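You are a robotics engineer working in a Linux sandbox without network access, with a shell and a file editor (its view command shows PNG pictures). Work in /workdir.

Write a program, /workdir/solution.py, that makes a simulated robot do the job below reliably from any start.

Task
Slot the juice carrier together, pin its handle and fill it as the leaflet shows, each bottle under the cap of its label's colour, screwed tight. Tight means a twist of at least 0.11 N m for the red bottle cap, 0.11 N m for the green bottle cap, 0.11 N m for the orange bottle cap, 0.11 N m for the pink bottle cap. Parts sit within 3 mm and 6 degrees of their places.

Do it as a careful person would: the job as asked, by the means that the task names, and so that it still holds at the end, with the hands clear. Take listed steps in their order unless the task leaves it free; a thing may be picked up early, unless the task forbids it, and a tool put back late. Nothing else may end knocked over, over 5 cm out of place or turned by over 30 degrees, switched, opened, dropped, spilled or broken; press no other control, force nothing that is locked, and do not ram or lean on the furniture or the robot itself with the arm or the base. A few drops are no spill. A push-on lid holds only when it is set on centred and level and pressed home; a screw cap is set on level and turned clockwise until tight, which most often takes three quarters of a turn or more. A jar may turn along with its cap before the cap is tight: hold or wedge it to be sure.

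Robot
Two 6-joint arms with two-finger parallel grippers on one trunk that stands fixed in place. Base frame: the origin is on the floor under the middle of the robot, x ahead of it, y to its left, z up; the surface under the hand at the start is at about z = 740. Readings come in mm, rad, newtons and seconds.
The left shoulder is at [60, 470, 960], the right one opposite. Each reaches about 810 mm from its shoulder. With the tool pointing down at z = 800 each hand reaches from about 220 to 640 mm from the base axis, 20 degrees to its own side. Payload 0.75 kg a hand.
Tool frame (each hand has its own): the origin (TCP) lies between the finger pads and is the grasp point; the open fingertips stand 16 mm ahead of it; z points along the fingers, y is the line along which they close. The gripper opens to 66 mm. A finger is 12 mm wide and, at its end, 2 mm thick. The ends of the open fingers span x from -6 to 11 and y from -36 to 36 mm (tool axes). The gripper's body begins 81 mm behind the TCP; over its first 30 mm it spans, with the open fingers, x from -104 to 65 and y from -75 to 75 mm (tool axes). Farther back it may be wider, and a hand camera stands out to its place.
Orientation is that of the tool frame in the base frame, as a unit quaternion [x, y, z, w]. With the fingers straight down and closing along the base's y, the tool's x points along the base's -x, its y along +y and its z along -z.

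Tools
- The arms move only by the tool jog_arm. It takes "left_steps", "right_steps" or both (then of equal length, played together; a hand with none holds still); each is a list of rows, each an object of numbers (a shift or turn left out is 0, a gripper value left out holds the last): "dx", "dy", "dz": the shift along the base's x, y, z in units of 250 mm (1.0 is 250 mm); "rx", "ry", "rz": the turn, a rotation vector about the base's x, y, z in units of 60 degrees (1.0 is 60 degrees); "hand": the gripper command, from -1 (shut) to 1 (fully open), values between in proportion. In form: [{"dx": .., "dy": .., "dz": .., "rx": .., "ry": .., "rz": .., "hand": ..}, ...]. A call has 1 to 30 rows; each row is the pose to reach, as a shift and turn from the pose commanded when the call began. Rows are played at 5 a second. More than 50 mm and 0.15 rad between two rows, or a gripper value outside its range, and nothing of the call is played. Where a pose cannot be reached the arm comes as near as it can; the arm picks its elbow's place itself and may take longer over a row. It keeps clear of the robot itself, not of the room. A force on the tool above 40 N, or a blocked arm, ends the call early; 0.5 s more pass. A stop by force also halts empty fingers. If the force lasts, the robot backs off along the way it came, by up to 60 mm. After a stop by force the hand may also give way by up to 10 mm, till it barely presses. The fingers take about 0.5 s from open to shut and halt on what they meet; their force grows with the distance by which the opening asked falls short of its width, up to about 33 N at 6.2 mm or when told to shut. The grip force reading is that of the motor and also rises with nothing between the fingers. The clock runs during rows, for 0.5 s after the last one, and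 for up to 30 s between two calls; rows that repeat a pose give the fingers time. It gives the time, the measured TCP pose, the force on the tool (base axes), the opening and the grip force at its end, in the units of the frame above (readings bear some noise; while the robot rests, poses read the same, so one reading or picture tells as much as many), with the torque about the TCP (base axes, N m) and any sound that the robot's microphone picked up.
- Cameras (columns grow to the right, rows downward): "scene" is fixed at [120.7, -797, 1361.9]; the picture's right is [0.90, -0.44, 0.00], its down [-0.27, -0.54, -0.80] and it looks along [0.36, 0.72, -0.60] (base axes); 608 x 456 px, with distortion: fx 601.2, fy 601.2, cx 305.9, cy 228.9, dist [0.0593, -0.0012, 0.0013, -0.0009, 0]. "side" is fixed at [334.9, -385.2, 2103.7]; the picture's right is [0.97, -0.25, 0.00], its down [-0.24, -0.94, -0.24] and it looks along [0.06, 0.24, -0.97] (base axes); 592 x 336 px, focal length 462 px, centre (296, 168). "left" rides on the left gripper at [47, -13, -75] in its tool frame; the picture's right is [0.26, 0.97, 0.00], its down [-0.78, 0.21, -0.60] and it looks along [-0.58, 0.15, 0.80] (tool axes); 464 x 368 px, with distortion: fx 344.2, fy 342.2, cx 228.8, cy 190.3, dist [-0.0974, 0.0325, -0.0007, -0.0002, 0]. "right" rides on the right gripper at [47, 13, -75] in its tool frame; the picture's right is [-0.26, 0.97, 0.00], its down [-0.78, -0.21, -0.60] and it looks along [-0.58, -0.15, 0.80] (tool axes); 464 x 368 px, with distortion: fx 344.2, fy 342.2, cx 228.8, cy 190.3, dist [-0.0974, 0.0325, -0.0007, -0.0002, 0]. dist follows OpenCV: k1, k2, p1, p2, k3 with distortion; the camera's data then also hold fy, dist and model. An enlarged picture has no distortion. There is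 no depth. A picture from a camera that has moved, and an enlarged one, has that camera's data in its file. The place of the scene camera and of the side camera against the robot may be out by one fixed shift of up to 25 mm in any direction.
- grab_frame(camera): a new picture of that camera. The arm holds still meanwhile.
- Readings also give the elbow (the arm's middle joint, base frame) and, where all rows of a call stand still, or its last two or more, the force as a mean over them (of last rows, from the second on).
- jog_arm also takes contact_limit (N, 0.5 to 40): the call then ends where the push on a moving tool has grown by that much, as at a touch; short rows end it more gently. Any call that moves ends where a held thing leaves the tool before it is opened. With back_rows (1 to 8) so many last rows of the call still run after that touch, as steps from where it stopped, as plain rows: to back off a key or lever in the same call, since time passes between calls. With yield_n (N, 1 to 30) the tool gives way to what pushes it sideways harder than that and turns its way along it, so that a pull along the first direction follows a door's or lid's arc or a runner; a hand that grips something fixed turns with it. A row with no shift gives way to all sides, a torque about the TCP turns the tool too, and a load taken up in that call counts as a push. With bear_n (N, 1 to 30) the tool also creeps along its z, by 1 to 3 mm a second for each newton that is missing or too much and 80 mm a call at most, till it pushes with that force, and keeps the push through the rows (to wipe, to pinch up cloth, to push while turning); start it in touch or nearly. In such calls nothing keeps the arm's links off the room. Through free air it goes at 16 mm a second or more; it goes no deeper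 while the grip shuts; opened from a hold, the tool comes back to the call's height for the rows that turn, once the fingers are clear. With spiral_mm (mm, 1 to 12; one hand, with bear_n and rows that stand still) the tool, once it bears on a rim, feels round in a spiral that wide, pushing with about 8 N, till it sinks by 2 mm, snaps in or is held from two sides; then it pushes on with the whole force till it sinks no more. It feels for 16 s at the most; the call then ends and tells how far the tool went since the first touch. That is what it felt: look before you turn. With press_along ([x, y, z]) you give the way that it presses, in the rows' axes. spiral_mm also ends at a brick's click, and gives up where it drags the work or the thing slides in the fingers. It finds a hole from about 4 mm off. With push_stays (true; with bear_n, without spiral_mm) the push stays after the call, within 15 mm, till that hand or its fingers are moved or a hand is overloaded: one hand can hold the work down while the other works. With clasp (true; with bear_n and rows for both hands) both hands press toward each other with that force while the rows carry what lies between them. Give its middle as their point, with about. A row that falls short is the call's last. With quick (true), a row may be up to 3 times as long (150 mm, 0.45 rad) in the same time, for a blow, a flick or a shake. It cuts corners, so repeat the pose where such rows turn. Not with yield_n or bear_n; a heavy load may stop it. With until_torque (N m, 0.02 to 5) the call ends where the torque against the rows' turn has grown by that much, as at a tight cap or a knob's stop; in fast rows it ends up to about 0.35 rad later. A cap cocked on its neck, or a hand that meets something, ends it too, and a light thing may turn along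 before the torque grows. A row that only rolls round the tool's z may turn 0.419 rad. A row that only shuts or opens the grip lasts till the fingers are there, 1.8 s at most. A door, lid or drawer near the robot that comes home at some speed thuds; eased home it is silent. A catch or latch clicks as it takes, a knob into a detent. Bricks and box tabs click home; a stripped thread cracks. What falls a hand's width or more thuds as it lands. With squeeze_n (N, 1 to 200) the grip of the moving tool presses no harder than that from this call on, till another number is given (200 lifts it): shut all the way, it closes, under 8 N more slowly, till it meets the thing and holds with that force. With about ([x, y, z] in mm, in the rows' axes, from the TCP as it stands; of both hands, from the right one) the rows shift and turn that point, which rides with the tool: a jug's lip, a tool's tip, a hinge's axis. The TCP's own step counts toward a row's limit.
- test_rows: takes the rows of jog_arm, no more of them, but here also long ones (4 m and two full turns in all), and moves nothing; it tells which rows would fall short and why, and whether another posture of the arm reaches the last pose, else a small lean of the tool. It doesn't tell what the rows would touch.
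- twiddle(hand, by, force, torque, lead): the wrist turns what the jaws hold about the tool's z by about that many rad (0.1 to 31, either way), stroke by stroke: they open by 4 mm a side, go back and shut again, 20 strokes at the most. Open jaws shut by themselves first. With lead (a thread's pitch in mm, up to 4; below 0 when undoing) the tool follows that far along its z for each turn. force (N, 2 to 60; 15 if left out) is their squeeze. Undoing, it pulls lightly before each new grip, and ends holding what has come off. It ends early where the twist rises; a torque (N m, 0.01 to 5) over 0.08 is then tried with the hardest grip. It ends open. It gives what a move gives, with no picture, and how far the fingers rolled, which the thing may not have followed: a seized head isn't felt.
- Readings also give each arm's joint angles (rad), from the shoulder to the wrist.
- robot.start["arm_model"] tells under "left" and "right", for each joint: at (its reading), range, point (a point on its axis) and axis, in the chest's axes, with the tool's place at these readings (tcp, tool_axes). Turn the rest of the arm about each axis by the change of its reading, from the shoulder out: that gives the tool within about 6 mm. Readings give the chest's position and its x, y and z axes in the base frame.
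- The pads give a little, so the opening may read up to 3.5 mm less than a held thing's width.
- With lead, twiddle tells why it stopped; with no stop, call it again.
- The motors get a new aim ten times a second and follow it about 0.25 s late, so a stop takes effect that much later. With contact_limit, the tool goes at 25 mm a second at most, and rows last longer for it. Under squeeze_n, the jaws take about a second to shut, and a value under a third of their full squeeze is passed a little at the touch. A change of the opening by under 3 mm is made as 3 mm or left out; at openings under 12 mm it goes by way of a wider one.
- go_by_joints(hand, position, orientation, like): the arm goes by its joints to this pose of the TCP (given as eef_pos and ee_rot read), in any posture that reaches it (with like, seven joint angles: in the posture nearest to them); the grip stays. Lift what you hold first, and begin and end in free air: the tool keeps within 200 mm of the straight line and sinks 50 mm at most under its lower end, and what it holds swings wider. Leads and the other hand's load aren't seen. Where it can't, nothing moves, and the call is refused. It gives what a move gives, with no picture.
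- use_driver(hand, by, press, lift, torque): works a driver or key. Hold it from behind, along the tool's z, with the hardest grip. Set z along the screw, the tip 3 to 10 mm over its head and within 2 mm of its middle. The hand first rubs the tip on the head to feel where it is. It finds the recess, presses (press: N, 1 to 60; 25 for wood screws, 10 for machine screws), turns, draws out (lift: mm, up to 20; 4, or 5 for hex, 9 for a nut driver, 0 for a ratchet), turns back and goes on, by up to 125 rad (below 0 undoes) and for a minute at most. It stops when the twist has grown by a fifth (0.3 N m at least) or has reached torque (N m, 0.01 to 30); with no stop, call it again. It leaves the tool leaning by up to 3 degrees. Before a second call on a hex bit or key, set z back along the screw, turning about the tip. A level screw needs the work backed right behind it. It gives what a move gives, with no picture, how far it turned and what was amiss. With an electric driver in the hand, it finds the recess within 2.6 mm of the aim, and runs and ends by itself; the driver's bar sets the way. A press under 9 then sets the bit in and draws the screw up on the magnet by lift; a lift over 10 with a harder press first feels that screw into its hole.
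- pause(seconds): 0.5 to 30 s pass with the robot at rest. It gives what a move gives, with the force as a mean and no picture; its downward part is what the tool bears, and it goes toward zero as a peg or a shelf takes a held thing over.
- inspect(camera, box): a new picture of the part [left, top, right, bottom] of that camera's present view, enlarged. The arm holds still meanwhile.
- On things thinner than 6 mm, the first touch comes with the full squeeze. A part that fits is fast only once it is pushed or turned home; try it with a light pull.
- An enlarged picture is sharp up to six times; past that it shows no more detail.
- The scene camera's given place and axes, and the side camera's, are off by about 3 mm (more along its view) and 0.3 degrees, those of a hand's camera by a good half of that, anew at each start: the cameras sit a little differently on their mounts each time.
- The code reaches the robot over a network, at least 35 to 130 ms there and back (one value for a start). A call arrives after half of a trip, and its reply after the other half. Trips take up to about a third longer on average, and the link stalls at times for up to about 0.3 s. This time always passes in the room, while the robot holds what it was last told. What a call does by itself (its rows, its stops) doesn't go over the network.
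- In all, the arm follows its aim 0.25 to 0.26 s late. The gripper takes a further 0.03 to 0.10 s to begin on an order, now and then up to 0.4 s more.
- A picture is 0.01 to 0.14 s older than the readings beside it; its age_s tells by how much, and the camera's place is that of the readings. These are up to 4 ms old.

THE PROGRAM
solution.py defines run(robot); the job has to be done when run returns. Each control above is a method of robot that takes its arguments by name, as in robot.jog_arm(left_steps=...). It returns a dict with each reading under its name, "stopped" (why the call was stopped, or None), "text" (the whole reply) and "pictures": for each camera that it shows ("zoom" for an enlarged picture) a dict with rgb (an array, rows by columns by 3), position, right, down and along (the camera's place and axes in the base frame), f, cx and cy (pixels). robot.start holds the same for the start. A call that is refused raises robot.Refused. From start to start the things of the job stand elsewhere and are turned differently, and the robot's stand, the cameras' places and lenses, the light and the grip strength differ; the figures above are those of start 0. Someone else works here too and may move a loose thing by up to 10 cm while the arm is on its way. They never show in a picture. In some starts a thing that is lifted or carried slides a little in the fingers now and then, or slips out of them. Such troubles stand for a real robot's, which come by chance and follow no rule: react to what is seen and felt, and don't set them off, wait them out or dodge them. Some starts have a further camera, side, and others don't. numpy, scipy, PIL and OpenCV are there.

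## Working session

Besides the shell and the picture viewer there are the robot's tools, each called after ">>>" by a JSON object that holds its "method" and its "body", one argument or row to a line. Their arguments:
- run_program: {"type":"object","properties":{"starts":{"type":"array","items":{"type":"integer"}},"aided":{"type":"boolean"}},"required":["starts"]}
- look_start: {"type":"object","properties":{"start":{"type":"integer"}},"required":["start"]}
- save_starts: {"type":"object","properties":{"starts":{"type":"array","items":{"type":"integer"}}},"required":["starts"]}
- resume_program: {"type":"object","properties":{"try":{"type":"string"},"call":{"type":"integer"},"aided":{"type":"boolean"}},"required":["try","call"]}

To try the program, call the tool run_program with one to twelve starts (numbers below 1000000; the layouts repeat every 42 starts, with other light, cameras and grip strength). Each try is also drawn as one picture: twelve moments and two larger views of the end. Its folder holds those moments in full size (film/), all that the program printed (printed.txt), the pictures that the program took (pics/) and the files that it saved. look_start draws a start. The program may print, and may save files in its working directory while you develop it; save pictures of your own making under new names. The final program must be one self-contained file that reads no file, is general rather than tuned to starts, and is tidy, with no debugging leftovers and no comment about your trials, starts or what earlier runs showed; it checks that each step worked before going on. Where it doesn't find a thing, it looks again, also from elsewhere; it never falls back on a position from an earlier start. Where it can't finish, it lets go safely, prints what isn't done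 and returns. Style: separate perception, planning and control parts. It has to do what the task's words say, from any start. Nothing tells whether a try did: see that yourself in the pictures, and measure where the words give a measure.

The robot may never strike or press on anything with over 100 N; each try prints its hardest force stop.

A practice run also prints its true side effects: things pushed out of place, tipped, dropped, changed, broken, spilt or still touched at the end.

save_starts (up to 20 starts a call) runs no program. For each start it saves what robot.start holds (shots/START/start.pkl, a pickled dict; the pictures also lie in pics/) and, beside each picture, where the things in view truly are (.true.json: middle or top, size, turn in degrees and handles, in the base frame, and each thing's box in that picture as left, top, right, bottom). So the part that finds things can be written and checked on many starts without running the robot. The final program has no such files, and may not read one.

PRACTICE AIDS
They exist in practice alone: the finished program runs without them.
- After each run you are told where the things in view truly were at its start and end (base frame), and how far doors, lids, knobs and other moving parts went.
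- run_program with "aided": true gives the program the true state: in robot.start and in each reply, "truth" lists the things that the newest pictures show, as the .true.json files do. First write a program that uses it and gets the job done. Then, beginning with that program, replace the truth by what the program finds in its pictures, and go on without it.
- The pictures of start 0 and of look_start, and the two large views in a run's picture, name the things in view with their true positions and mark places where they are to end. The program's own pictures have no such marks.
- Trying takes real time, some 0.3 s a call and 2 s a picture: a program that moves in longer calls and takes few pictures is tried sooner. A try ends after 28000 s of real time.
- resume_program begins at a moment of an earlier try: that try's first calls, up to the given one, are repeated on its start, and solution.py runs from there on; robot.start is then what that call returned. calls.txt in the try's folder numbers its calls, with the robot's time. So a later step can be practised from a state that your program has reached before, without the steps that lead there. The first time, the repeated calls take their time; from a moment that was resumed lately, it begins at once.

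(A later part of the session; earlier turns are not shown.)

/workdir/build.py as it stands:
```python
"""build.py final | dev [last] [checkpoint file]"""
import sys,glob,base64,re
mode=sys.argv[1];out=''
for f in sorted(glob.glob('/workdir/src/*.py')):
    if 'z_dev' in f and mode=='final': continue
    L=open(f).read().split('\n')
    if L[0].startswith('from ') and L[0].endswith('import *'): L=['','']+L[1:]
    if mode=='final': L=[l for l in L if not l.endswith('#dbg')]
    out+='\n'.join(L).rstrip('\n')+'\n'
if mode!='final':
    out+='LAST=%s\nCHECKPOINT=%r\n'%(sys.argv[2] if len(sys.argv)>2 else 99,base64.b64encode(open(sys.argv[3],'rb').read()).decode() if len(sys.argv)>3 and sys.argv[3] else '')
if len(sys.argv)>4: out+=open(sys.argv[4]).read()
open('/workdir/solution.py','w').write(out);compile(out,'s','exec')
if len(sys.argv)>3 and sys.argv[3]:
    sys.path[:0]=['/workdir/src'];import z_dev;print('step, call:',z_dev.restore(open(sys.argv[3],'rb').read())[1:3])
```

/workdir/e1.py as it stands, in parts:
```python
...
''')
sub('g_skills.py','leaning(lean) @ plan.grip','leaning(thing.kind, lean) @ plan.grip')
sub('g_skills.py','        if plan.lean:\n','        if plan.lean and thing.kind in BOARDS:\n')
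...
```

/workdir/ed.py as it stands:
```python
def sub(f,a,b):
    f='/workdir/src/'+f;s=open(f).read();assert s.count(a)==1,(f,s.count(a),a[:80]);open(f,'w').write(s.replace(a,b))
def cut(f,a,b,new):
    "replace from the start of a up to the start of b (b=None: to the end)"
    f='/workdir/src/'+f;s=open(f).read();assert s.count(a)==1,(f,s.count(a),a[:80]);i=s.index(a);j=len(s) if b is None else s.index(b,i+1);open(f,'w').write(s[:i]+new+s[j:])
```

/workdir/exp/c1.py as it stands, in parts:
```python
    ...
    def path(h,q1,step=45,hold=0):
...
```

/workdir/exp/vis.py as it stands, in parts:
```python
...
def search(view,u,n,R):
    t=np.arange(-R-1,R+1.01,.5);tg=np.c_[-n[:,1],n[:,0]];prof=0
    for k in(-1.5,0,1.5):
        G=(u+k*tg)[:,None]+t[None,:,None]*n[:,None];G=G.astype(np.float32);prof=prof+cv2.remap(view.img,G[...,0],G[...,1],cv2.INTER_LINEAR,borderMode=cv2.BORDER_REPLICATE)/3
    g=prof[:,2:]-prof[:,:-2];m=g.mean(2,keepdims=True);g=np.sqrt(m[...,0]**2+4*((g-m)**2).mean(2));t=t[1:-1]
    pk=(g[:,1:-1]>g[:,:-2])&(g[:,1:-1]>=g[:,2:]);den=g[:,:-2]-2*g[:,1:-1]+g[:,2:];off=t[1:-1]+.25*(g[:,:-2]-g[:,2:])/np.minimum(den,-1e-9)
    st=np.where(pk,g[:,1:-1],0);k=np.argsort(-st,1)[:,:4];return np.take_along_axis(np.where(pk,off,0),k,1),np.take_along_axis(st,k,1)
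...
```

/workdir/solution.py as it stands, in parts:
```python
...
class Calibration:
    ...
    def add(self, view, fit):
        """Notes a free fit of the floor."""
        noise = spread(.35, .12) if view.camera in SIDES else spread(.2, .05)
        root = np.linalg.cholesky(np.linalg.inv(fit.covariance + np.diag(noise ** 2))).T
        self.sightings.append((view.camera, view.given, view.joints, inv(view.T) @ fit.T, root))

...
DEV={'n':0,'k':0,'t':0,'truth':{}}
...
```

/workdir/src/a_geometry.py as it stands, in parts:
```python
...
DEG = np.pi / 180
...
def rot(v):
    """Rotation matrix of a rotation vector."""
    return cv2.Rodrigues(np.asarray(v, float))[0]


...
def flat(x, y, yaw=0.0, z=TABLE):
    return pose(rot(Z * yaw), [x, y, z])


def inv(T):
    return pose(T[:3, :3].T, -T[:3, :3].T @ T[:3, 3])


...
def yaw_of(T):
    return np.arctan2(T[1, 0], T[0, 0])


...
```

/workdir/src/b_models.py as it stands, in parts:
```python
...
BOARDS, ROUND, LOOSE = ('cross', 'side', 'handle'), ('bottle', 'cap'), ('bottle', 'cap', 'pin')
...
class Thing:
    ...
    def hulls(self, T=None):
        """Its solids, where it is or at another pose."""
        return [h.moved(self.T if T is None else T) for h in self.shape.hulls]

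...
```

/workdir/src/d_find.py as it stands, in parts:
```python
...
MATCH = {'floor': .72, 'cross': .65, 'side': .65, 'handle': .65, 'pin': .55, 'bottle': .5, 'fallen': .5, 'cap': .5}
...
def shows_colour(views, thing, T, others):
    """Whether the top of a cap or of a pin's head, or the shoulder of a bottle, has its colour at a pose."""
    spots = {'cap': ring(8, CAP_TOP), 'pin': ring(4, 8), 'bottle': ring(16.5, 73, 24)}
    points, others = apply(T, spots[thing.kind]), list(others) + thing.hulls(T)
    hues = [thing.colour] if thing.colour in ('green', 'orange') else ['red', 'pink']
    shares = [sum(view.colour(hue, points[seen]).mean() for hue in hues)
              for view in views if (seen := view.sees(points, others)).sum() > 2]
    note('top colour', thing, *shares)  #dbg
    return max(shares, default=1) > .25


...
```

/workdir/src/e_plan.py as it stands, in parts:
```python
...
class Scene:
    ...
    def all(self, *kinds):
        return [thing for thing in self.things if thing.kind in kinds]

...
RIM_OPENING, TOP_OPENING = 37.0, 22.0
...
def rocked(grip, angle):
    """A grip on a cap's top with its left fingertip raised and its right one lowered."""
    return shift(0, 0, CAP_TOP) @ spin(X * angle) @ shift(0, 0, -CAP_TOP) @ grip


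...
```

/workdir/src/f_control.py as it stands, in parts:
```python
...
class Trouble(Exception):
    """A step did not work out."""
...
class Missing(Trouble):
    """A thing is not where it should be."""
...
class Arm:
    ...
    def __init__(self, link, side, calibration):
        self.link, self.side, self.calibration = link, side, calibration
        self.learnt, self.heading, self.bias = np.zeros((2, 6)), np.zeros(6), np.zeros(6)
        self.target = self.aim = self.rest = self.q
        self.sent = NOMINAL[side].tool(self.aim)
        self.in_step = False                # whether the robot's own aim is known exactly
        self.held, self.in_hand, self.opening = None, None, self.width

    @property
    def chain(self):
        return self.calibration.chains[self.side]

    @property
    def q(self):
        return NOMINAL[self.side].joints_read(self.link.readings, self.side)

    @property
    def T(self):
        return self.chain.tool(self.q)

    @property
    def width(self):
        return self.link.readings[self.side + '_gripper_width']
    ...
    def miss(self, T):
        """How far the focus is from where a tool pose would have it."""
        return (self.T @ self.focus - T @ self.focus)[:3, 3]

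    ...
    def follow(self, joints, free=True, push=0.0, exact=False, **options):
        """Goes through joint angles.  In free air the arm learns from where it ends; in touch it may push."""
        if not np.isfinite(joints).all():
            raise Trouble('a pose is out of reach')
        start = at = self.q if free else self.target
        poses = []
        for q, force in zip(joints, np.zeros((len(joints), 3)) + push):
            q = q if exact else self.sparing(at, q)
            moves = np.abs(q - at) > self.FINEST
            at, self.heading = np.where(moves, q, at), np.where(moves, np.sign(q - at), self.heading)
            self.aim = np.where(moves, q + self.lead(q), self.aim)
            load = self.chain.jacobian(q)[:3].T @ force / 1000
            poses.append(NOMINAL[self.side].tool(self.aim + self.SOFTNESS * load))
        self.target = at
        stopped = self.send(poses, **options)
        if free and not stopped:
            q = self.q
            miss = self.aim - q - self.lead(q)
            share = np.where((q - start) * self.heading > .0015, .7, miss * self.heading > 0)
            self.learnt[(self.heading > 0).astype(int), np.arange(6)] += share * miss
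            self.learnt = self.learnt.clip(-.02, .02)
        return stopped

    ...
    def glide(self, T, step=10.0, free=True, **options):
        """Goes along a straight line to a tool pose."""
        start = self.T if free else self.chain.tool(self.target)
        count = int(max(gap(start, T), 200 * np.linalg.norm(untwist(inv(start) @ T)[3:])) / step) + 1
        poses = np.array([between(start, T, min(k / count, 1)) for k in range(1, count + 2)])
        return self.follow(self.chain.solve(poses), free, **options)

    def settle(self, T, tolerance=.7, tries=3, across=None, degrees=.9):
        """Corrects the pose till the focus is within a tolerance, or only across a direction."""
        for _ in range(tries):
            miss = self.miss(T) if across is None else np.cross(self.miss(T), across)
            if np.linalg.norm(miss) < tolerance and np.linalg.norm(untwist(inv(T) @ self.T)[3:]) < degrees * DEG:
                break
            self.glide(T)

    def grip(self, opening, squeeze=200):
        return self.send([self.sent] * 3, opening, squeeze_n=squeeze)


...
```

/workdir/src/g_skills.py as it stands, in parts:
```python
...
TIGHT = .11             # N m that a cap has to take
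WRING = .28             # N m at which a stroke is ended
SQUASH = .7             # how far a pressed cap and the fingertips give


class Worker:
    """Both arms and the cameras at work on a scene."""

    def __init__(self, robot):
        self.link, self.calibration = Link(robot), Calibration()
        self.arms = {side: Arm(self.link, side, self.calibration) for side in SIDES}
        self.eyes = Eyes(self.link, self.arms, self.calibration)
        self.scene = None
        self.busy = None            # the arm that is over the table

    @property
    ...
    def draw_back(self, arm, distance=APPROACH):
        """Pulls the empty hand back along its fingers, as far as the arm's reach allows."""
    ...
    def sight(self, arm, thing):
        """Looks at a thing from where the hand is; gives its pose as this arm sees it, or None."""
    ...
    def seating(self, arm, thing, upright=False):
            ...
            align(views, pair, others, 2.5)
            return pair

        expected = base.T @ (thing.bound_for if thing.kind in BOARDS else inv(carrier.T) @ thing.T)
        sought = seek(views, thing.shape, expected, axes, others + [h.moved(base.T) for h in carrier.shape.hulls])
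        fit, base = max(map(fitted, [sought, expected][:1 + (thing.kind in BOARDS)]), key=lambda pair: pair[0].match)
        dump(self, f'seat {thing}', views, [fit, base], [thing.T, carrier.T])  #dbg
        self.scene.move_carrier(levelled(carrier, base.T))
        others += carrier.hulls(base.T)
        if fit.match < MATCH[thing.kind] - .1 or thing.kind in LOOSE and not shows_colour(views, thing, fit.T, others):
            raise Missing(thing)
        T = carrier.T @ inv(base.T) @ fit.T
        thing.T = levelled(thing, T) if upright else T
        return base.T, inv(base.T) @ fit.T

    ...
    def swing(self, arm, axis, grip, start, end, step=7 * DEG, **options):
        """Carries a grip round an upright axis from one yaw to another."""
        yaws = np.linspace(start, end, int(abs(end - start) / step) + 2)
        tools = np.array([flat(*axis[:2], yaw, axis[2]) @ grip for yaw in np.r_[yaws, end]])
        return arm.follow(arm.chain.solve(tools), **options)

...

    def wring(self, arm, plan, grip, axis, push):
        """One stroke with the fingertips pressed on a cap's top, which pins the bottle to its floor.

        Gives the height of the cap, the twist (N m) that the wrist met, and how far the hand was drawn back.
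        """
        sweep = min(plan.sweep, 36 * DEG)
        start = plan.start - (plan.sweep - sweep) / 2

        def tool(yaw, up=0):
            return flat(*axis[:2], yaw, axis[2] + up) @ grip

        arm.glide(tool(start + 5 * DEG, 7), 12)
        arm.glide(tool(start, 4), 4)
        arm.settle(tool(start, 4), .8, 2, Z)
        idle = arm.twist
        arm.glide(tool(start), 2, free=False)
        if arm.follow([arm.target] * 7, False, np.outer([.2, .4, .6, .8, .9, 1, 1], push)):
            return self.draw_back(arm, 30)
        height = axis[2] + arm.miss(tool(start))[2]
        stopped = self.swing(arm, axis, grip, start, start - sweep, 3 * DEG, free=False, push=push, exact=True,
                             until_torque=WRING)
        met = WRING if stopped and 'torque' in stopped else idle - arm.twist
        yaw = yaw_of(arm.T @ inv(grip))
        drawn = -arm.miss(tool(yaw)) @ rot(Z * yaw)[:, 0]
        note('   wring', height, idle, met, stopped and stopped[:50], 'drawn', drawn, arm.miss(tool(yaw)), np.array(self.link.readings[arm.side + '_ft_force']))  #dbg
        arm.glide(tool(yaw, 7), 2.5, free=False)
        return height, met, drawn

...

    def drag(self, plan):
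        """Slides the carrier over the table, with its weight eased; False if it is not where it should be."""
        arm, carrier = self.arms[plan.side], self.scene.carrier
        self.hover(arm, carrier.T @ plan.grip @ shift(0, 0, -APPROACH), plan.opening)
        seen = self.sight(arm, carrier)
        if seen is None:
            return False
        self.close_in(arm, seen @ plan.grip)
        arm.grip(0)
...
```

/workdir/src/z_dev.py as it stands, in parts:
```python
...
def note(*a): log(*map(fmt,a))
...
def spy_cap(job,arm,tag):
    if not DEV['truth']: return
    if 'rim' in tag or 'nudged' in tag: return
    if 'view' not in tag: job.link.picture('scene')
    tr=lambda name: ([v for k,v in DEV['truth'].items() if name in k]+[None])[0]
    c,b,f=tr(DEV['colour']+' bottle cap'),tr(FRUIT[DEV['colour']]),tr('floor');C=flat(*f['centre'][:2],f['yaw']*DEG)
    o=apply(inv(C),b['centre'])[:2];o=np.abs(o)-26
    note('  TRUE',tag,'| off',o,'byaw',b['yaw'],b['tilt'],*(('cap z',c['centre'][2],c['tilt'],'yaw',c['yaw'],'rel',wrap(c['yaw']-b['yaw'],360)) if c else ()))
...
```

```bash
cd /workdir && cp -r src src_045 && python - <<'E'
import sys;sys.path[:0]=['/workdir']
from ed import *
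sub('g_skills.py',"SQUASH = .7 ","FIRST_PRESS = 16.0      # N with which a cap is pressed as a stroke begins\nLOAD = 33.0             # N that the tool is to bear as it ends\nSQUASH = .7 ")
cut('g_skills.py',"    def wring(self","    def drag(self",'''    def wring(self, arm, plan, grip, axis, way, force):
        """One stroke with the fingertips pressed on a cap's top, which pins the bottle to its floor.

        Gives what was felt, or None if the stroke was ended by too much force.
        """
        sweep = min(plan.sweep, 36 * DEG)
        start = plan.start - (plan.sweep - sweep) / 2

        def tool(yaw, up=0):
            return flat(*axis[:2], yaw, axis[2] + up) @ grip

        arm.glide(tool(start + 5 * DEG, 7), 12)
        arm.glide(tool(start, 4), 4)
        arm.settle(tool(start, 4), .8, 2, Z)
        idle, first = arm.twist, min(force - 2, FIRST_PRESS)
        arm.glide(tool(start), 2, free=False)
        if arm.follow([arm.target] * 7, False, np.outer([.2, .4, .6, .8, .9, 1, 1], way * first)):
            return self.draw_back(arm, 30)
        height = axis[2] + arm.miss(tool(start))[2]
        pressed = arm.load  #dbg
        stopped = self.swing(arm, axis, grip, start, start - sweep, 3 * DEG, free=False, exact=True,
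                             push=np.outer(np.linspace(first, force, 5), way), until_torque=WRING)
        if stopped and 'torque' not in stopped:
            return self.draw_back(arm, 30)
        yaw = yaw_of(arm.T @ inv(grip))
        felt = Felt(height, WRING if stopped else idle - arm.twist, -arm.miss(tool(yaw)) @ rot(Z * yaw)[:, 0],
                    LOAD if stopped else arm.load)
        note('   wring', height, idle, felt.twist, stopped and stopped[:50], 'drawn', felt.drawn, 'pressed', pressed, 'force', force, arm.miss(tool(yaw)), np.array(self.link.readings[arm.side + '_ft_force']))  #dbg
        arm.follow([arm.target] * 2, False, np.outer([.6, .3], way * force * (not stopped)))
        arm.glide(tool(yaw, 7), 2.5, free=False)
        return felt

    def tighten(self, arm, plan, bottle, cap, towards):
        """Wrings a cap, pressing as hard as the arm allows, till it sinks no more and resists.

        A hand that is drawn back or forth bears more on one fingertip, and is rocked so as to even that out.
        """
        arm.grip(TOP_OPENING)
        force, most, rock, level, strokes = 19.0, 34.0, .8 * DEG, None, []
        for _ in range(16):
            seen = self.sight(arm, cap)
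            if seen is None:
                raise Trouble(f'the {cap} is not to be seen on its bottle')
            cap.T[:2, 3] = bottle.T[:2, 3] = seen[:2, 3]
            level = level or seen[2, 3]
            felt = self.wring(arm, plan, rocked(plan.top, rock), np.r_[seen[:2, 3], level], .2 * towards - Z, force)
            spy_cap(self, arm, f'top {force:.1f} {level:.1f} rock {rock / DEG:.1f}')  #dbg
            if felt is None:
                force = most = force - 1
                continue
            strokes += [felt] * (felt.load > LOAD - 3 or force > most - 1)
            force = min(force + np.clip(.8 * (LOAD - felt.load), -2, 5), most)
            level += np.clip(felt.height + SQUASH - level, -1.5, 1.5)
            rock = np.clip(rock + np.clip(.2 * felt.drawn, -1.2, 1.2) * DEG, -3 * DEG, 4 * DEG)
            if is_tight(strokes):
                return self.draw_back(arm, 30)
        raise Trouble(f'the {cap} does not get tight')

''')
sub('g_skills.py','''

class Worker:''','''

Felt = collections.namedtuple('Felt', 'height twist drawn load')


def is_tight(strokes):
    """Whether a cap has stopped sinking and has twice resisted well, by what the firm strokes on it felt."""
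    heights, twists = [felt.height for felt in strokes], [felt.twist for felt in strokes]
    steady = len(strokes) > 3 and np.mean(heights[-4:-2]) - np.mean(heights[-2:]) < .3
    return steady and np.sort(twists[-8:])[-2] > TIGHT + (.05 if len(strokes) < 8 else 0)


class Worker:''')
sub('f_control.py','''    @property
    def span(self):''','''    @property
    def load(self):
        """The force on the tool, friction and all."""
        return np.linalg.norm(self.link.readings[self.side + '_ft_force'])

    @property
    def span(self):''')
sub('f_control.py','''        """Goes through joint angles.  In free air the arm learns from where it ends; in touch it may push."""''','''        """Goes through joint angles.  In free air the arm learns from where it ends.

        In touch it may push, with one force or with a row of them, of which the last one stays.
        """''')
sub('f_control.py','''        poses = []
        for q, force in zip(joints, np.zeros((len(joints), 3)) + push):
''','''        poses, pushes = [], np.zeros((1, 3)) + push
        for q, force in zip(joints, itertools.chain(pushes, itertools.repeat(pushes[-1]))):
''')
sub('g_skills.py','''        others += carrier.hulls(base.T)
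        if fit.match < MATCH[thing.kind] - .1 or thing.kind in LOOSE and not shows_colour(views, thing, fit.T, others):
            raise Missing(thing)
''','''        plain = thing.kind in BOARDS or thing.kind == 'pin' and fit.match > .85
        if fit.match < MATCH[thing.kind] - .1 \\
                or not (plain or shows_colour(views, thing, fit.T, others + carrier.hulls(base.T))):
            raise Missing(thing)
''')
sub('d_find.py',"return max(shares, default=1) > .25","return max(shares, default=1) > .18")
E
cat ed.py; sed -n '/def wring/,/def drag/p' src/g_skills.py | tail -8; python build.py dev 25 runs/045_start71/ck18.bin
```

```text
def sub(f,a,b):
    f='/workdir/src/'+f;s=open(f).read();assert s.count(a)==1,(f,s.count(a),a[:80]);open(f,'w').write(s.replace(a,b))
def cut(f,a,b,new):
    "replace from the start of a up to the start of b (b=None: to the end)"
    f='/workdir/src/'+f;s=open(f).read();assert s.count(a)==1,(f,s.count(a),a[:80]);i=s.index(a);j=len(s) if b is None else s.index(b,i+1);open(f,'w').write(s[:i]+new+s[j:])
            force = min(force + np.clip(.8 * (LOAD - felt.load), -2, 5), most)
            level += np.clip(felt.height + SQUASH - level, -1.5, 1.5)
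            rock = np.clip(rock + np.clip(.2 * felt.drawn, -1.2, 1.2) * DEG, -3 * DEG, 4 * DEG)
            if is_tight(strokes):
                return self.draw_back(arm, 30)
        raise Trouble(f'the {cap} does not get tight')

    def drag(self, plan):
step, call: (18, 1185)
```

```bash
cd /workdir && python - <<'E'
import sys;sys.path[:0]=['/workdir']
from ed import *
sub('g_skills.py',"        arm.follow([arm.target] * 2, False, np.outer([.6, .3], way * force * (not stopped)))\n","")
E
python build.py dev 25 runs/045_start71/ck18.bin
```

```text
step, call: (18, 1185)
```

>>> {"method": "resume_program", "body": {
  "try": "045_start71",
  "call": 1185,
  "aided": true
}}

```text
start 71: the program ran to its end; ended at 1669 s after 36 calls; force stops 0; side effects: none; picture: runs/046_start71/film.png
truly, at the start (base frame, mm): carrier floor middle [440.0, 5.0, 762.0], turned -90.0 degrees; cross board middle [322.0, 231.0, 775.0], turned -88.0 degrees; cross board middle [356.0, 232.0, 775.0], turned -88.0 degrees; cross board middle [390.0, 234.0, 775.0], turned -88.0 degrees; side board middle [424.0, 235.0, 770.0], turned -88.0 degrees; side board middle [458.0, 237.0, 770.0], turned -88.0 degrees; handle board middle [492.0, 238.0, 814.0], turned -88.0 degrees; locking pin middle [577.0, 46.0, 748.0], turned -177.0 degrees; locking pin middle [325.0, 32.0, 748.0], turned -60.0 degrees; pomegranate juice bottle middle [667.0, -179.0, 788.0], turned 86.0 degrees; apple juice bottle middle [297.0, -62.0, 788.0], turned -164.0 degrees; orange juice bottle middle [438.0, -157.0, 788.0], turned -107.0 degrees; raspberry juice bottle middle [567.0, 170.0, 788.0], turned 144.0 degrees; red bottle cap middle [329.0, -130.0, 747.0], turned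 -73.0 degrees; green bottle cap middle [258.0, -215.0, 747.0], turned 61.0 degrees; orange bottle cap middle [292.0, -294.0, 747.0], turned 88.0 degrees
truly, at the end (base frame, mm): carrier floor middle [361.0, -153.0, 762.0], turned -74.0 degrees; cross board middle [346.0, -103.0, 778.0], turned -164.0 degrees; cross board middle [361.0, -153.0, 778.0], turned -164.0 degrees; cross board middle [375.0, -203.0, 778.0], turned -164.0 degrees; side board middle [310.0, -167.0, 782.0], turned -74.0 degrees; side board middle [411.0, -138.0, 782.0], turned 106.0 degrees; handle board middle [361.0, -152.0, 826.0], turned -74.0 degrees; locking pin middle [375.0, -236.0, 771.0], turned -74.0 degrees; locking pin middle [329.0, -75.0, 771.0], turned -74.0 degrees; pomegranate juice bottle middle [328.0, -136.0, 805.0], turned 80.0 degrees; apple juice bottle middle [341.0, -184.0, 805.0], turned 96.0 degrees; orange juice bottle middle [381.0, -116.0, 805.0], turned 115.0 degrees; raspberry juice bottle middle [389.0, -169.0, 805.0], turned 161.0 degrees; red bottle cap middle [276.0, 9.0, 747.0], turned -163.0 degrees; green bottle cap middle [258.0, -215.0, 747.0], turned 61.0 degrees; orange bottle cap middle [381.0, -116.0, 849.0], turned -154.0 degrees
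FAILED tightening the orange cap TypeError: can't multiply sequence by non-int of type 'numpy.bool'
== end call 1221 t 1669.1 real 56 peak MB 153 now 109 cpu 3
```

```bash
cd /workdir && python - <<'E'
import sys;sys.path[:0]=['/workdir']
from ed import *
sub('g_skills.py',"            strokes += [felt] * (felt.load > LOAD - 3 or force > most - 1)\n","            if felt.load > LOAD - 3 or force > most - 1:\n                strokes.append(felt)\n")
E
sed -n '/^Felt/,/^class Worker/p;/def wring/,/def drag/p' src/g_skills.py; cat runs/046_start71/log.txt | cut -c1-200; python build.py dev 25 runs/045_start71/ck18.bin
```

```text
Felt = collections.namedtuple('Felt', 'height twist drawn load')


def is_tight(strokes):
    """Whether a cap has stopped sinking and has twice resisted well, by what the firm strokes on it felt."""
    heights, twists = [felt.height for felt in strokes], [felt.twist for felt in strokes]
    steady = len(strokes) > 3 and np.mean(heights[-4:-2]) - np.mean(heights[-2:]) < .3
    return steady and np.sort(twists[-8:])[-2] > TIGHT + (.05 if len(strokes) < 8 else 0)


class Worker:
    def wring(self, arm, plan, grip, axis, way, force):
        """One stroke with the fingertips pressed on a cap's top, which pins the bottle to its floor.

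        Gives what was felt, or None if the stroke was ended by too much force.
        """
        sweep = min(plan.sweep, 36 * DEG)
        start = plan.start - (plan.sweep - sweep) / 2

        def tool(yaw, up=0):
            return flat(*axis[:2], yaw, axis[2] + up) @ grip

        arm.glide(tool(start + 5 * DEG, 7), 12)
        arm.glide(tool(start, 4), 4)
        arm.settle(tool(start, 4), .8, 2, Z)
        idle, first = arm.twist, min(force - 2, FIRST_PRESS)
        arm.glide(tool(start), 2, free=False)
        if arm.follow([arm.target] * 7, False, np.outer([.2, .4, .6, .8, .9, 1, 1], way * first)):
            return self.draw_back(arm, 30)
        height = axis[2] + arm.miss(tool(start))[2]
        pressed = arm.load  #dbg
        stopped = self.swing(arm, axis, grip, start, start - sweep, 3 * DEG, free=False, exact=True,
                             push=np.outer(np.linspace(first, force, 5), way), until_torque=WRING)
        if stopped and 'torque' not in stopped:
            return self.draw_back(arm, 30)
        yaw = yaw_of(arm.T @ inv(grip))
        felt = Felt(height, WRING if stopped else idle - arm.twist, -arm.miss(tool(yaw)) @ rot(Z * yaw)[:, 0],
                    LOAD if stopped else arm.load)
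        note('   wring', height, idle, felt.twist, stopped and stopped[:50], 'drawn', felt.drawn, 'pressed', pressed, 'force', force, arm.miss(tool(yaw)), np.array(self.link.readings[arm.side + '_ft_force']))  #dbg
        arm.glide(tool(yaw, 7), 2.5, free=False)
        return felt

    def tighten(self, arm, plan, bottle, cap, towards):
        """Wrings a cap, pressing as hard as the arm allows, till it sinks no more and resists.

        A hand that is drawn back or forth bears more on one fingertip, and is rocked so as to even that out.
        """
        arm.grip(TOP_OPENING)
        force, most, rock, level, strokes = 19.0, 34.0, .8 * DEG, None, []
        for _ in range(16):
            seen = self.sight(arm, cap)
            if seen is None:
                raise Trouble(f'the {cap} is not to be seen on its bottle')
            cap.T[:2, 3] = bottle.T[:2, 3] = seen[:2, 3]
            level = level or seen[2, 3]
            felt = self.wring(arm, plan, rocked(plan.top, rock), np.r_[seen[:2, 3], level], .2 * towards - Z, force)
            spy_cap(self, arm, f'top {force:.1f} {level:.1f} rock {rock / DEG:.1f}')  #dbg
            if felt is None:
                force = most = force - 1
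                continue
            if felt.load > LOAD - 3 or force > most - 1:
                strokes.append(felt)
            force = min(force + np.clip(.8 * (LOAD - felt.load), -2, 5), most)
            level += np.clip(felt.height + SQUASH - level, -1.5, 1.5)
            rock = np.clip(rock + np.clip(.2 * felt.drawn, -1.2, 1.2) * DEG, -3 * DEG, 4 * DEG)
            if is_tight(strokes):
                return self.draw_back(arm, 30)
        raise Trouble(f'the {cap} does not get tight')

    def drag(self, plan):
== step 18 tightening the orange cap call 1185 t 0 real 0 peak MB 93 now 91 cpu 1
#108 c1189 seat orange cap right+scene m0.90/102 [0.6 -0.8 0.7 | 0.0 0.0 0.0] sd [0.1 0.2 0.3] m0.97/212 [0.3 -0.0 0.6 | 0.3 -0.1 0.0] sd [0.1 0.1 0.3]
top colour orange cap 1.00 1.00
cap at [-2.3 -4.3 -0. ] 0.29 strokes right 3.58 22.00 35.00
  TRUE view | off [ 2.4 -5.4] byaw 129.00 0 cap z 849.00 0 yaw -130.00 rel 101.00
close_in miss [0.7 0.1 0.3]
nudge miss [-0.6 -0.1 -0.2] by [7.6 3.3]
#109 c1205 sight orange cap right+scene m0.88/101 [-0.6 0.9 0.5 | 2.1 -0.1 -0.0] sd [0.3 0.3 0.8] colour 1
   wring 840.39 0.03 0.12 None drawn 0.56 pressed 13.89 force 19.00 [ 0.5  1.8 -1.3] [ 5.6  5.1 22.1]
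  TRUE top 19.0 841.5 rock 0.8 | off [4.1 3.4] byaw 121.00 0 cap z 849.00 0 yaw -142.00 rel 97.00
#110 c1214 sight orange cap right+scene m0.97/78 [0.3 -2.5 0.7 | -0.4 0.6 -0.0] sd [0.2 0.4 0.8] colour 1
   wring 839.78 -0.00 0.11 None drawn 2.35 pressed 30.24 force 24.00 [ 2.3  1.6 -1.2] [10.5  7.4 30.2]
  TRUE top 24.0 841.1 rock 0.9 | off [4.1 3.4] byaw 115.00 0 cap z 849.00 0 yaw -154.00 rel 91.00
Traceback (most recent call last):
  File "solution.py", line 3393, in run
    try: job.carry_out(step,*arguments)
         ~~~~~~~~~~~~~^^^^^^^^^^^^^^^^^
  File "solution.py", line 2818, in carry_out
    return step(*arguments)
  File "solution.py", line 3262, in tighten_cap
    self.tighten(arm, plan, bottle, cap, unit(outward))
    ~~~~~~~~~~~~^^^^^^^^^^^^^^^^^^^^^^^^^^^^^^^^^^^^^^^
  File "solution.py", line 2733, in tighten
    strokes += [felt] * (felt.load > LOAD - 3 or force > most - 1)
               ~~~~~~~^~~~~~~~~~~~~~~~~~~~~~~~~~~~~~~~~~~~~~~~~~~~
TypeError: can't multiply sequence by non-int of type 'numpy.bool'

step, call: (18, 1185)
```

>>> {"method": "resume_program", "body": {
  "try": "045_start71",
  "call": 1185,
  "aided": true
}}

```text
start 71: the program ran to its end; ended at 2643 s after 709 calls; force stops 0; side effects: lollies leaflet was pushed out of place; picture: runs/047_start71/film.png
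truly, at the start (base frame, mm): carrier floor middle [440.0, 5.0, 762.0], turned -90.0 degrees; cross board middle [322.0, 231.0, 775.0], turned -88.0 degrees; cross board middle [356.0, 232.0, 775.0], turned -88.0 degrees; cross board middle [390.0, 234.0, 775.0], turned -88.0 degrees; side board middle [424.0, 235.0, 770.0], turned -88.0 degrees; side board middle [458.0, 237.0, 770.0], turned -88.0 degrees; handle board middle [492.0, 238.0, 814.0], turned -88.0 degrees; locking pin middle [577.0, 46.0, 748.0], turned -177.0 degrees; locking pin middle [325.0, 32.0, 748.0], turned -60.0 degrees; pomegranate juice bottle middle [667.0, -179.0, 788.0], turned 86.0 degrees; apple juice bottle middle [297.0, -62.0, 788.0], turned -164.0 degrees; orange juice bottle middle [438.0, -157.0, 788.0], turned -107.0 degrees; raspberry juice bottle middle [567.0, 170.0, 788.0], turned 144.0 degrees; red bottle cap middle [329.0, -130.0, 747.0], turned -73.0 degrees; green bottle cap middle [258.0, -215.0, 747.0], turned 61.0 degrees; orange bottle cap middle [292.0, -294.0, 747.0], turned 88.0 degrees
truly, at the end (base frame, mm): carrier floor middle [360.0, -153.0, 762.0], turned -74.0 degrees; cross board middle [346.0, -104.0, 778.0], turned -164.0 degrees; cross board middle [360.0, -154.0, 778.0], turned -164.0 degrees; cross board middle [374.0, -204.0, 778.0], turned -164.0 degrees; side board middle [310.0, -168.0, 782.0], turned -74.0 degrees; side board middle [410.0, -140.0, 782.0], turned 106.0 degrees; handle board middle [360.0, -154.0, 826.0], turned -74.0 degrees; locking pin middle [374.0, -237.0, 771.0], turned -75.0 degrees; locking pin middle [329.0, -75.0, 771.0], turned -75.0 degrees; pomegranate juice bottle middle [325.0, -138.0, 805.0], turned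 -53.0 degrees; apple juice bottle middle [342.0, -190.0, 805.0], turned -79.0 degrees; orange juice bottle middle [378.0, -119.0, 805.0], turned 81.0 degrees; raspberry juice bottle middle [396.0, -173.0, 805.0], turned 45.0 degrees; red bottle cap middle [325.0, -138.0, 848.0], turned -77.0 degrees; green bottle cap middle [342.0, -190.0, 848.0], turned -75.0 degrees; orange bottle cap middle [378.0, -119.0, 849.0], turned 170.0 degrees
== end call 1894 t 2643.2 real 1197 peak MB 171 now 127 cpu 22
```

```bash
cd /workdir && grep -E "^== step|wring|TRUE|TROUBLE|!c|relocate" runs/047_start71/log.txt | cut -c1-170
```

```text
== step 18 tightening the orange cap call 1185 t 0 real 0 peak MB 92 now 92 cpu 0
  TRUE view | off [ 2.4 -5.4] byaw 129.00 0 cap z 849.00 0 yaw -130.00 rel 101.00
   wring 840.28 0.01 0.12 None drawn 0.72 pressed 13.41 force 19.00 [ 0.7  1.7 -1.4] [ 7.3  5.8 21.7]
  TRUE top 19.0 841.6 rock 0.8 | off [4.3 2.5] byaw 120.00 0 cap z 849.00 0 yaw -143.00 rel 97.00
   wring 840.31 0.05 0.04 None drawn 3.49 pressed 14.76 force 24.00 [ 3.5  1.1 -1.7] [11.6  9.  31. ]
  TRUE top 24.0 841.0 rock 0.9 | off [4.3 2.5] byaw 115.00 0 cap z 849.00 0 yaw -154.00 rel 91.00
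   wring 839.73 0.03 0.15 None drawn 0.81 pressed 33.36 force 22.96 [ 0.8  2.2 -1.3] [ 8.5  8.3 31.4]
  TRUE top 23.0 841.0 rock 1.6 | off [4.3 2.5] byaw 106.00 0 cap z 849.00 0 yaw -164.00 rel 90.00
   wring 840.02 -0.01 0.16 None drawn 0.35 pressed 26.65 force 22.50 [ 0.3  2.2 -0.5] [ 7.6  6.9 30.7]
  TRUE top 22.5 840.4 rock 1.8 | off [4.6 1.5] byaw 98.00 0 cap z 849.00 0 yaw -173.00 rel 89.00
   wring 839.71 0.00 0.21 None drawn 1.07 pressed 29.29 force 23.00 [ 1.   2.  -0.8] [ 9.1  6.4 32. ]
  TRUE top 23.0 840.7 rock 1.9 | off [ 5.2 -0.4] byaw 87.00 0 cap z 849.00 0 yaw 177.00 rel 90.00
   wring 839.77 0.01 0.19 None drawn -0.73 pressed 26.93 force 22.30 [-0.8  2.3 -0.5] [ 7.6  7.2 30. ]
  TRUE top 22.3 840.4 rock 2.1 | off [ 5.2 -0.4] byaw 81.00 0 cap z 849.00 0 yaw 171.00 rel 90.00
== step 19 screwing the pink cap on call 1262 t 1734.9 real 146 peak MB 154 now 109 cpu 3
  TRUE view | off [-0.4 -2.1] byaw 161.00 0 cap z 853.00 0 yaw 105.00 rel -56.00
== step 20 tightening the pink cap call 1397 t 1935.3 real 348 peak MB 169 now 132 cpu 7
  TRUE view | off [-0.  -4.3] byaw 69.00 0 cap z 853.00 0 yaw 105.00 rel 36.00
   wring 840.25 0.01 0.18 None drawn -2.39 pressed 30.03 force 19.00 [-2.4  0.1 -2.4] [-2.   1.1 21.9]
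  TRUE top 19.0 842.4 rock 0.8 | off [1.5 4.6] byaw 64.00 0 cap z 853.00 0 yaw 105.00 rel 41.00
   !c1440 jog_arm stopped in row 11 (right hand): the torque grew by the amount asked; the commanded pose is now the measured one ['stopped in row 11 (right hand): the to
   wring 840.05 0.01 0.28 stopped in row 11 (right hand): the torque grew by drawn -1.44 pressed 26.23 force 24.00 [-1.4 -0.6 -0.1] [-12.4  -8.1  -0.6]
  TRUE top 24.0 840.9 rock 0.3 | off [1.5 4.6] byaw 59.00 0 cap z 849.00 0 yaw -168.00 rel 133.00
   wring 839.90 0.04 0.24 None drawn -1.95 pressed 29.51 force 24.00 [-2.  -0.8 -1.2] [ 7.6  8.2 33.9]
  TRUE top 24.0 840.7 rock 0.0 | off [1.5 4.6] byaw 56.00 0 cap z 849.00 0 yaw -168.00 rel 136.00
   wring 839.67 -0.01 0.10 None drawn -0.51 pressed 28.92 force 22.00 [-0.5 -1.  -0.8] [ 6.8  6.3 28.6]
  TRUE top 22.0 840.6 rock -0.4 | off [2.5 4.3] byaw 53.00 0 cap z 849.00 0 yaw -180.00 rel 127.00
   wring 839.77 0.01 0.22 None drawn -0.85 pressed 28.51 force 24.35 [-0.9 -1.2 -0.5] [ 7.1  8.4 30.4]
  TRUE top 24.3 840.4 rock -0.5 | off [2.5 4.3] byaw 46.00 0 cap z 849.00 0 yaw 174.00 rel 128.00
== step 21 screwing the red cap on call 1476 t 2040.5 real 454 peak MB 171 now 127 cpu 9
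  TRUE view | off [ 1.1 -0.5] byaw 80.00 0 cap z 853.00 0 yaw -124.00 rel 156.00
== step 22 tightening the red cap call 1593 t 2205.2 real 633 peak MB 171 now 130 cpu 13
  TRUE view | off [2.3 0.2] byaw 21.00 0 cap z 849.00 0 yaw 14.00 rel -7.00
   wring 840.93 0.08 0.18 None drawn -0.42 pressed 34.38 force 19.00 [ 0.3 -1.3 -0.5] [ -2.1 -11.3  29.7]
  TRUE top 19.0 841.3 rock 0.8 | off [1.5 4.6] byaw 5.00 0 cap z 849.00 0 yaw -10.00 rel -15.00
   wring 841.04 0.10 0.23 None drawn -2.23 pressed 30.58 force 19.92 [ 2.  -2.5 -0.6] [ -1.7 -12.4  30.5]
  TRUE top 19.9 841.6 rock 0.7 | off [-2.6  4.7] byaw -17.00 0 cap z 849.00 0 yaw -35.00 rel -18.00
   wring 840.84 -0.06 0.09 None drawn -1.15 pressed 29.50 force 19.95 [ 1.  -1.6 -0.8] [-1.4 -9.7 31.7]
  TRUE top 19.9 841.7 rock 0.3 | off [-3.6  5. ] byaw -41.00 0 cap z 849.00 0 yaw -59.00 rel -18.00
   wring 840.69 0.08 0.20 None drawn -0.62 pressed 28.45 force 19.80 [ 0.6 -0.4 -0.6] [-2.  -9.4 30. ]
  TRUE top 19.8 841.5 rock 0.0 | off [-3.6  5. ] byaw -54.00 0 cap z 848.00 0 yaw -78.00 rel -24.00
== step 23 screwing the green cap on call 1653 t 2293.8 real 732 peak MB 171 now 130 cpu 15
  TRUE view | off [-3.4  0.3] byaw 95.00 0 cap z 853.00 0 yaw -81.00 rel -176.00
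== step 24 tightening the green cap call 1793 t 2493.6 real 992 peak MB 171 now 127 cpu 19
  TRUE view | off [-4.7  5.1] byaw 36.00 0 cap z 849.00 0 yaw 55.00 rel 19.00
   wring 840.89 -0.03 -0.01 None drawn 3.44 pressed 32.22 force 19.00 [-3.  -2.6 -0.2] [-4.7 -7.  31.1]
  TRUE top 19.0 841.2 rock 0.8 | off [4.1 3.4] byaw 22.00 0 cap z 848.00 0 yaw 26.00 rel 4.00
   wring 840.87 -0.10 0.06 None drawn 2.10 pressed 35.95 force 19.62 [-1.4 -3.6 -0.4] [-5.9 -8.2 35.3]
  TRUE top 19.6 841.6 rock 1.5 | off [4.1 3.4] byaw -6.00 0 cap z 848.00 0 yaw -2.00 rel 4.00
   wring 841.13 0.02 0.14 None drawn 1.70 pressed 30.55 force 17.62 [-1.1 -3.3  0.1] [-3.4 -6.6 30.3]
  TRUE top 17.6 841.6 rock 1.9 | off [4.3 2.5] byaw -23.00 0 cap z 848.00 0 yaw -19.00 rel 4.00
   wring 840.88 0.04 0.27 None drawn 0.60 pressed 32.84 force 19.06 [ 0.1 -3.6 -0.2] [-1.2 -5.3 31.7]
  TRUE top 19.1 841.8 rock 2.2 | off [4.6 1.5] byaw -31.00 0 cap z 848.00 0 yaw -27.00 rel 4.00
   wring 841.03 0.04 0.11 None drawn 1.11 pressed 32.22 force 19.73 [-0.3 -4.1 -0.1] [-4.6 -8.2 33.2]
  TRUE top 19.7 841.6 rock 2.4 | off [4.6 1.5] byaw -46.00 0 cap z 848.00 0 yaw -42.00 rel 4.00
   wring 841.20 -0.04 0.02 None drawn 1.01 pressed 34.31 force 18.53 [-0.3 -3.8  0.1] [-4.2 -6.9 30.7]
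  TRUE top 18.5 841.7 rock 2.6 | off [4.6 1.5] byaw -51.00 0 cap z 848.00 0 yaw -47.00 rel 4.00
   wring 841.21 0.08 0.13 None drawn 2.68 pressed 32.37 force 19.53 [-1.8 -5.  -0.2] [-5.2 -8.  31.8]
  TRUE top 19.5 841.9 rock 2.8 | off [4.6 1.5] byaw -71.00 0 cap z 848.00 0 yaw -67.00 rel 4.00
   wring 841.37 0.07 0.33 None drawn 0.66 pressed 32.41 force 19.37 [ 0.3 -4.8 -0. ] [-4.5 -7.2 32.2]
  TRUE top 19.4 841.9 rock 3.3 | off [4.6 1.5] byaw -79.00 0 cap z 848.00 0 yaw -75.00 rel 4.00
```

```bash
cd /workdir && sed -i 's/^LOAD = 33.0 /LOAD = 34.0 /' src/g_skills.py && python build.py final && awk 'length>120{print FILENAME": "FNR": "length": "$0}' solution.py; python - <<'E'
import ast,re,collections
s=open('/workdir/solution.py').read();t=ast.parse(s)
words=collections.Counter(re.findall(r'[A-Za-z_]\w*',re.sub(r'"""(.|\n)*?"""|#.*','',s)))
names=set()
for n in ast.walk(t):
    if isinstance(n,(ast.FunctionDef,ast.ClassDef)): names.add(n.name)
    if isinstance(n,(ast.Import,ast.ImportFrom)): names|={(a.asname or a.name).split('.')[0] for a in n.names}
    if isinstance(n,ast.Attribute) and isinstance(n.ctx,ast.Store): names.add(n.attr)
for n in t.body:
    if isinstance(n,ast.Assign): names|={x.id for x in ast.walk(n) if isinstance(x,ast.Name) and isinstance(x.ctx,ast.Store)}
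print('unused',[n for n in names if words[n]<2])
import builtins
glob=names|set(dir(builtins))
for f in ast.walk(t):
    if isinstance(f,ast.FunctionDef):
        st={x.id for x in ast.walk(f) if isinstance(x,ast.Name) and isinstance(x.ctx,ast.Store)}|{a.arg for a in f.args.args}
        ld={x.id for x in ast.walk(f) if isinstance(x,ast.Name) and isinstance(x.ctx,ast.Load)}
        u=st-ld-{'_','self'}
        if u: print(f.name,'unused locals',u)
allst={x.id for x in ast.walk(t) if isinstance(x,ast.Name) and isinstance(x.ctx,ast.Store)}|{x.arg for x in ast.walk(t) if isinstance(x,ast.arg)}|{h.name for h in ast.walk(t) if isinstance(h,ast.ExceptHandler)}
print('undefined',{x.id for x in ast.walk(t) if isinstance(x,ast.Name)}-glob-allst)
print([l for l in s.split('\n') if re.search(r'dbg|note\(|dump\(|DEV|spy_|open\(',l)])
E
sed -n 1,40p solution.py; grep -n "#" solution.py | grep -v "=====\|-----" | cut -c1-170; wc solution.py
```

```text
solution.py: 495: 128: PALM = [Hull.round([*itertools.product((-17, 23), (-76, 76), (-99, -74)), *itertools.product([-36], (-22, 22), (-99, -86))], 5),
solution.py: 1158: 122:     T = seek(views, board.shape, board.T, [steps(36, 4), steps(4, 4), steps(6, 3) + 4, steps(.2, .1), steps(.24, .06), 0],
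solution.py: 1324: 122:     return [hull.moved(T) for width, poses in sweeps for hull in gripper(width) for T in poses[::max(2, len(poses) // 4)]]
solution.py: 1526: 121:             giving += [(chain, hold, picks[g], picks[g] + chain.strain(poses[rows] @ hold)) for hold in turns @ holds[g]]
solution.py: 1533: 123:     costs += np.min([risk(chains[side], fetches[rows], width, fixed + list(keep_out), loose).min(1) for side in takers], 0)
solution.py: 1590: 124:     paths = [[squeezing(place, choice, middle, above) for middle, above in ((-18, APPROACH), (-18, 20), (-18, 0), (-10, 4))]
solution.py: 1836: 127:                 best = Drag(costs[end, g], side, holds[g], width, sites[:end + 1], blockers + in_the_way(sweeps, rest), sweeps)
solution.py: 2752: 121: SURVEY = {'left': [(470, 330, .1, .25, 430), (590, 120, .45, .35, 450), (420, 20, .75, .2, 430), (270, 150, .9, 0, 400)],
unused ['OTHER', '__repr__', 'run']
undefined set()
[]
"""Builds the juice carrier, pins its handle, fills it and screws the caps on.

Parts of this file: geometry, models, perception, planning, control, the job.
Lengths are in mm, angles in rad, forces in N.  A pose is a 4 x 4 matrix.
"""
import collections
import contextlib
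import copy
import itertools

import cv2
import numpy as np
from scipy.spatial import ConvexHull
from scipy.spatial.transform import Rotation

# ======================================================================== geometry

X, Y, Z = np.eye(3)
DEG = np.pi / 180
TABLE = 740.0
SIDES = {'left': -1, 'right': 1}
OTHER = {'left': 'right', 'right': 'left'}


def unit(v):
    return v / (np.linalg.norm(v, axis=-1, keepdims=True) + 1e-12)


def wrap(angle, period=2 * np.pi):
    return (angle + period / 2) % period - period / 2


def rot(v):
    """Rotation matrix of a rotation vector."""
    return cv2.Rodrigues(np.asarray(v, float))[0]


def rotvec(R):
    return Rotation.from_matrix(R).as_rotvec()

114:    LOW = np.array([-1.9, -1.5, 0.5, -2.4, 0.28, -2.95])      # the range that plans keep to
116:    STRETCH = np.array([[0, 0, -.14, 0, -.16, 0], [0, .055, 0, 0, 0, 0]])      # what is added to it for far things
342:DECK = 16.0             # top of the carrier's floor
343:PITCH = 52.0            # between slots, and between notches
344:WALL = 50.0             # height of the cross and side boards
465:# A bottle that has fallen over, in a level frame at the middle of its axis with x towards the neck.
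469:# Where the boards stand in the rack.
473:# Where the parts belong, in the frame of the floor, whose label is on its -y face.
482:# The finished carrier, empty and full.  Its boards have some play, so they tell little of where its floor is.
490:# Sections of a finger in the tool's frame: z, least and greatest x, inner and outer face.
521:        self.home = T               # where to look for it first if it goes missing
522:        self.bound_for = None       # its pose against the carrier, once it is on its way there
523:        self.lost_at = None         # where it went missing, as long as a find far from there is in doubt
563:# Colours after white balance: range of hue (degrees), of saturation, and of value against the table's.
805:        self.place, self.sightings = None, []       # the floor's x, y and yaw
867:# The least share of its edges that a thing has to show.
1198:PAD = 2.0               # tool x of the middle of the finger pads
1199:TIP = 16.0              # tool z of the fingertips
1200:APPROACH = 45.0         # length of the last straight stretch to a grasp
1201:ROOM = 5.0              # what the hand keeps between itself and loose things
1202:BLOCKED = 4.0           # cost of having to move a loose thing out of the way
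1203:FOREARM = 38.0          # radius of the forearm
1212:        # Only as far as the things of the job stand is the table known to be bare.
1569:PIN_SHORT = 13.0        # how far a pin still sticks out when the hand lets it go
1570:PIN_CAUGHT = 5.0        # how much more of it may do so if the handle holds it up
1571:PIN_ROLL = 19 * DEG     # the roll that keeps the fingers clear of the boards meanwhile
1573:PIN_SPAN = 2 * FORK_Y + PIN_HEAD        # over the fork and the head of a pin that is home
1574:SQUEEZES = [(20, 0), (30, 0), (42, 0), (30, 1), (42, 1)]       # tilt and flip of the tool
1605:CAP_SET = BOTTLE_TOP - 8        # height of a cap's rim above its bottle's foot when it is set on
1606:CAP_DOWN = BOTTLE_TOP - 10.5    # and when it is screwed down
1607:THREAD = 2.75 / (2 * np.pi)     # mm that it sinks per rad
1989:    SAG = np.array([0, 2.6, 2.2, 11, 8, 0]) * 1e-3              # rad per N m of weight
1990:    PLAY = np.array([1.5, 0, 0, 2.5, 3, 3]) * 1e-3              # rad lost to friction
1991:    PLAY_GAIN = np.array([0, 1.8, 1.7, 2, 2, 0]) * 1e-3         # and more of it per N m of weight
1992:    SOFTNESS = np.array([4, 5.8, 5.8, 24, 13, 40]) * 1e-3       # rad per N m of load
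1993:    FINEST = np.array([.6, .7, .8, 1.5, 1.5, 3]) * 1e-3         # smaller moves are left out
1994:    TRIFLE = np.array([2, 4, 4, 0, 0, 0]) * 1e-3                # smaller moves back are left to other joints
2001:        self.in_step = False                # whether the robot's own aim is known exactly
2212:# How things may sit in the carrier: the twists to try, and the doubt that is then left.
2218:INTERLOCKED = 19.0      # how far a board may stand proud for its notches to guide it the rest of the way
2219:RUN_DOWN = 600 * DEG    # the turn that takes a cap down its thread with some to spare
2220:TIGHT = .11             # N m that a cap has to take
2221:WRING = .28             # N m at which a stroke is ended
2222:FIRST_PRESS = 16.0      # N with which a cap is pressed as a stroke begins
2223:LOAD = 34.0             # N that the tool is to bear as it ends
2224:SQUASH = .7             # how far a pressed cap and the fingertips give
2245:        self.busy = None            # the arm that is over the table
  3250  20463 160056 solution.py
```

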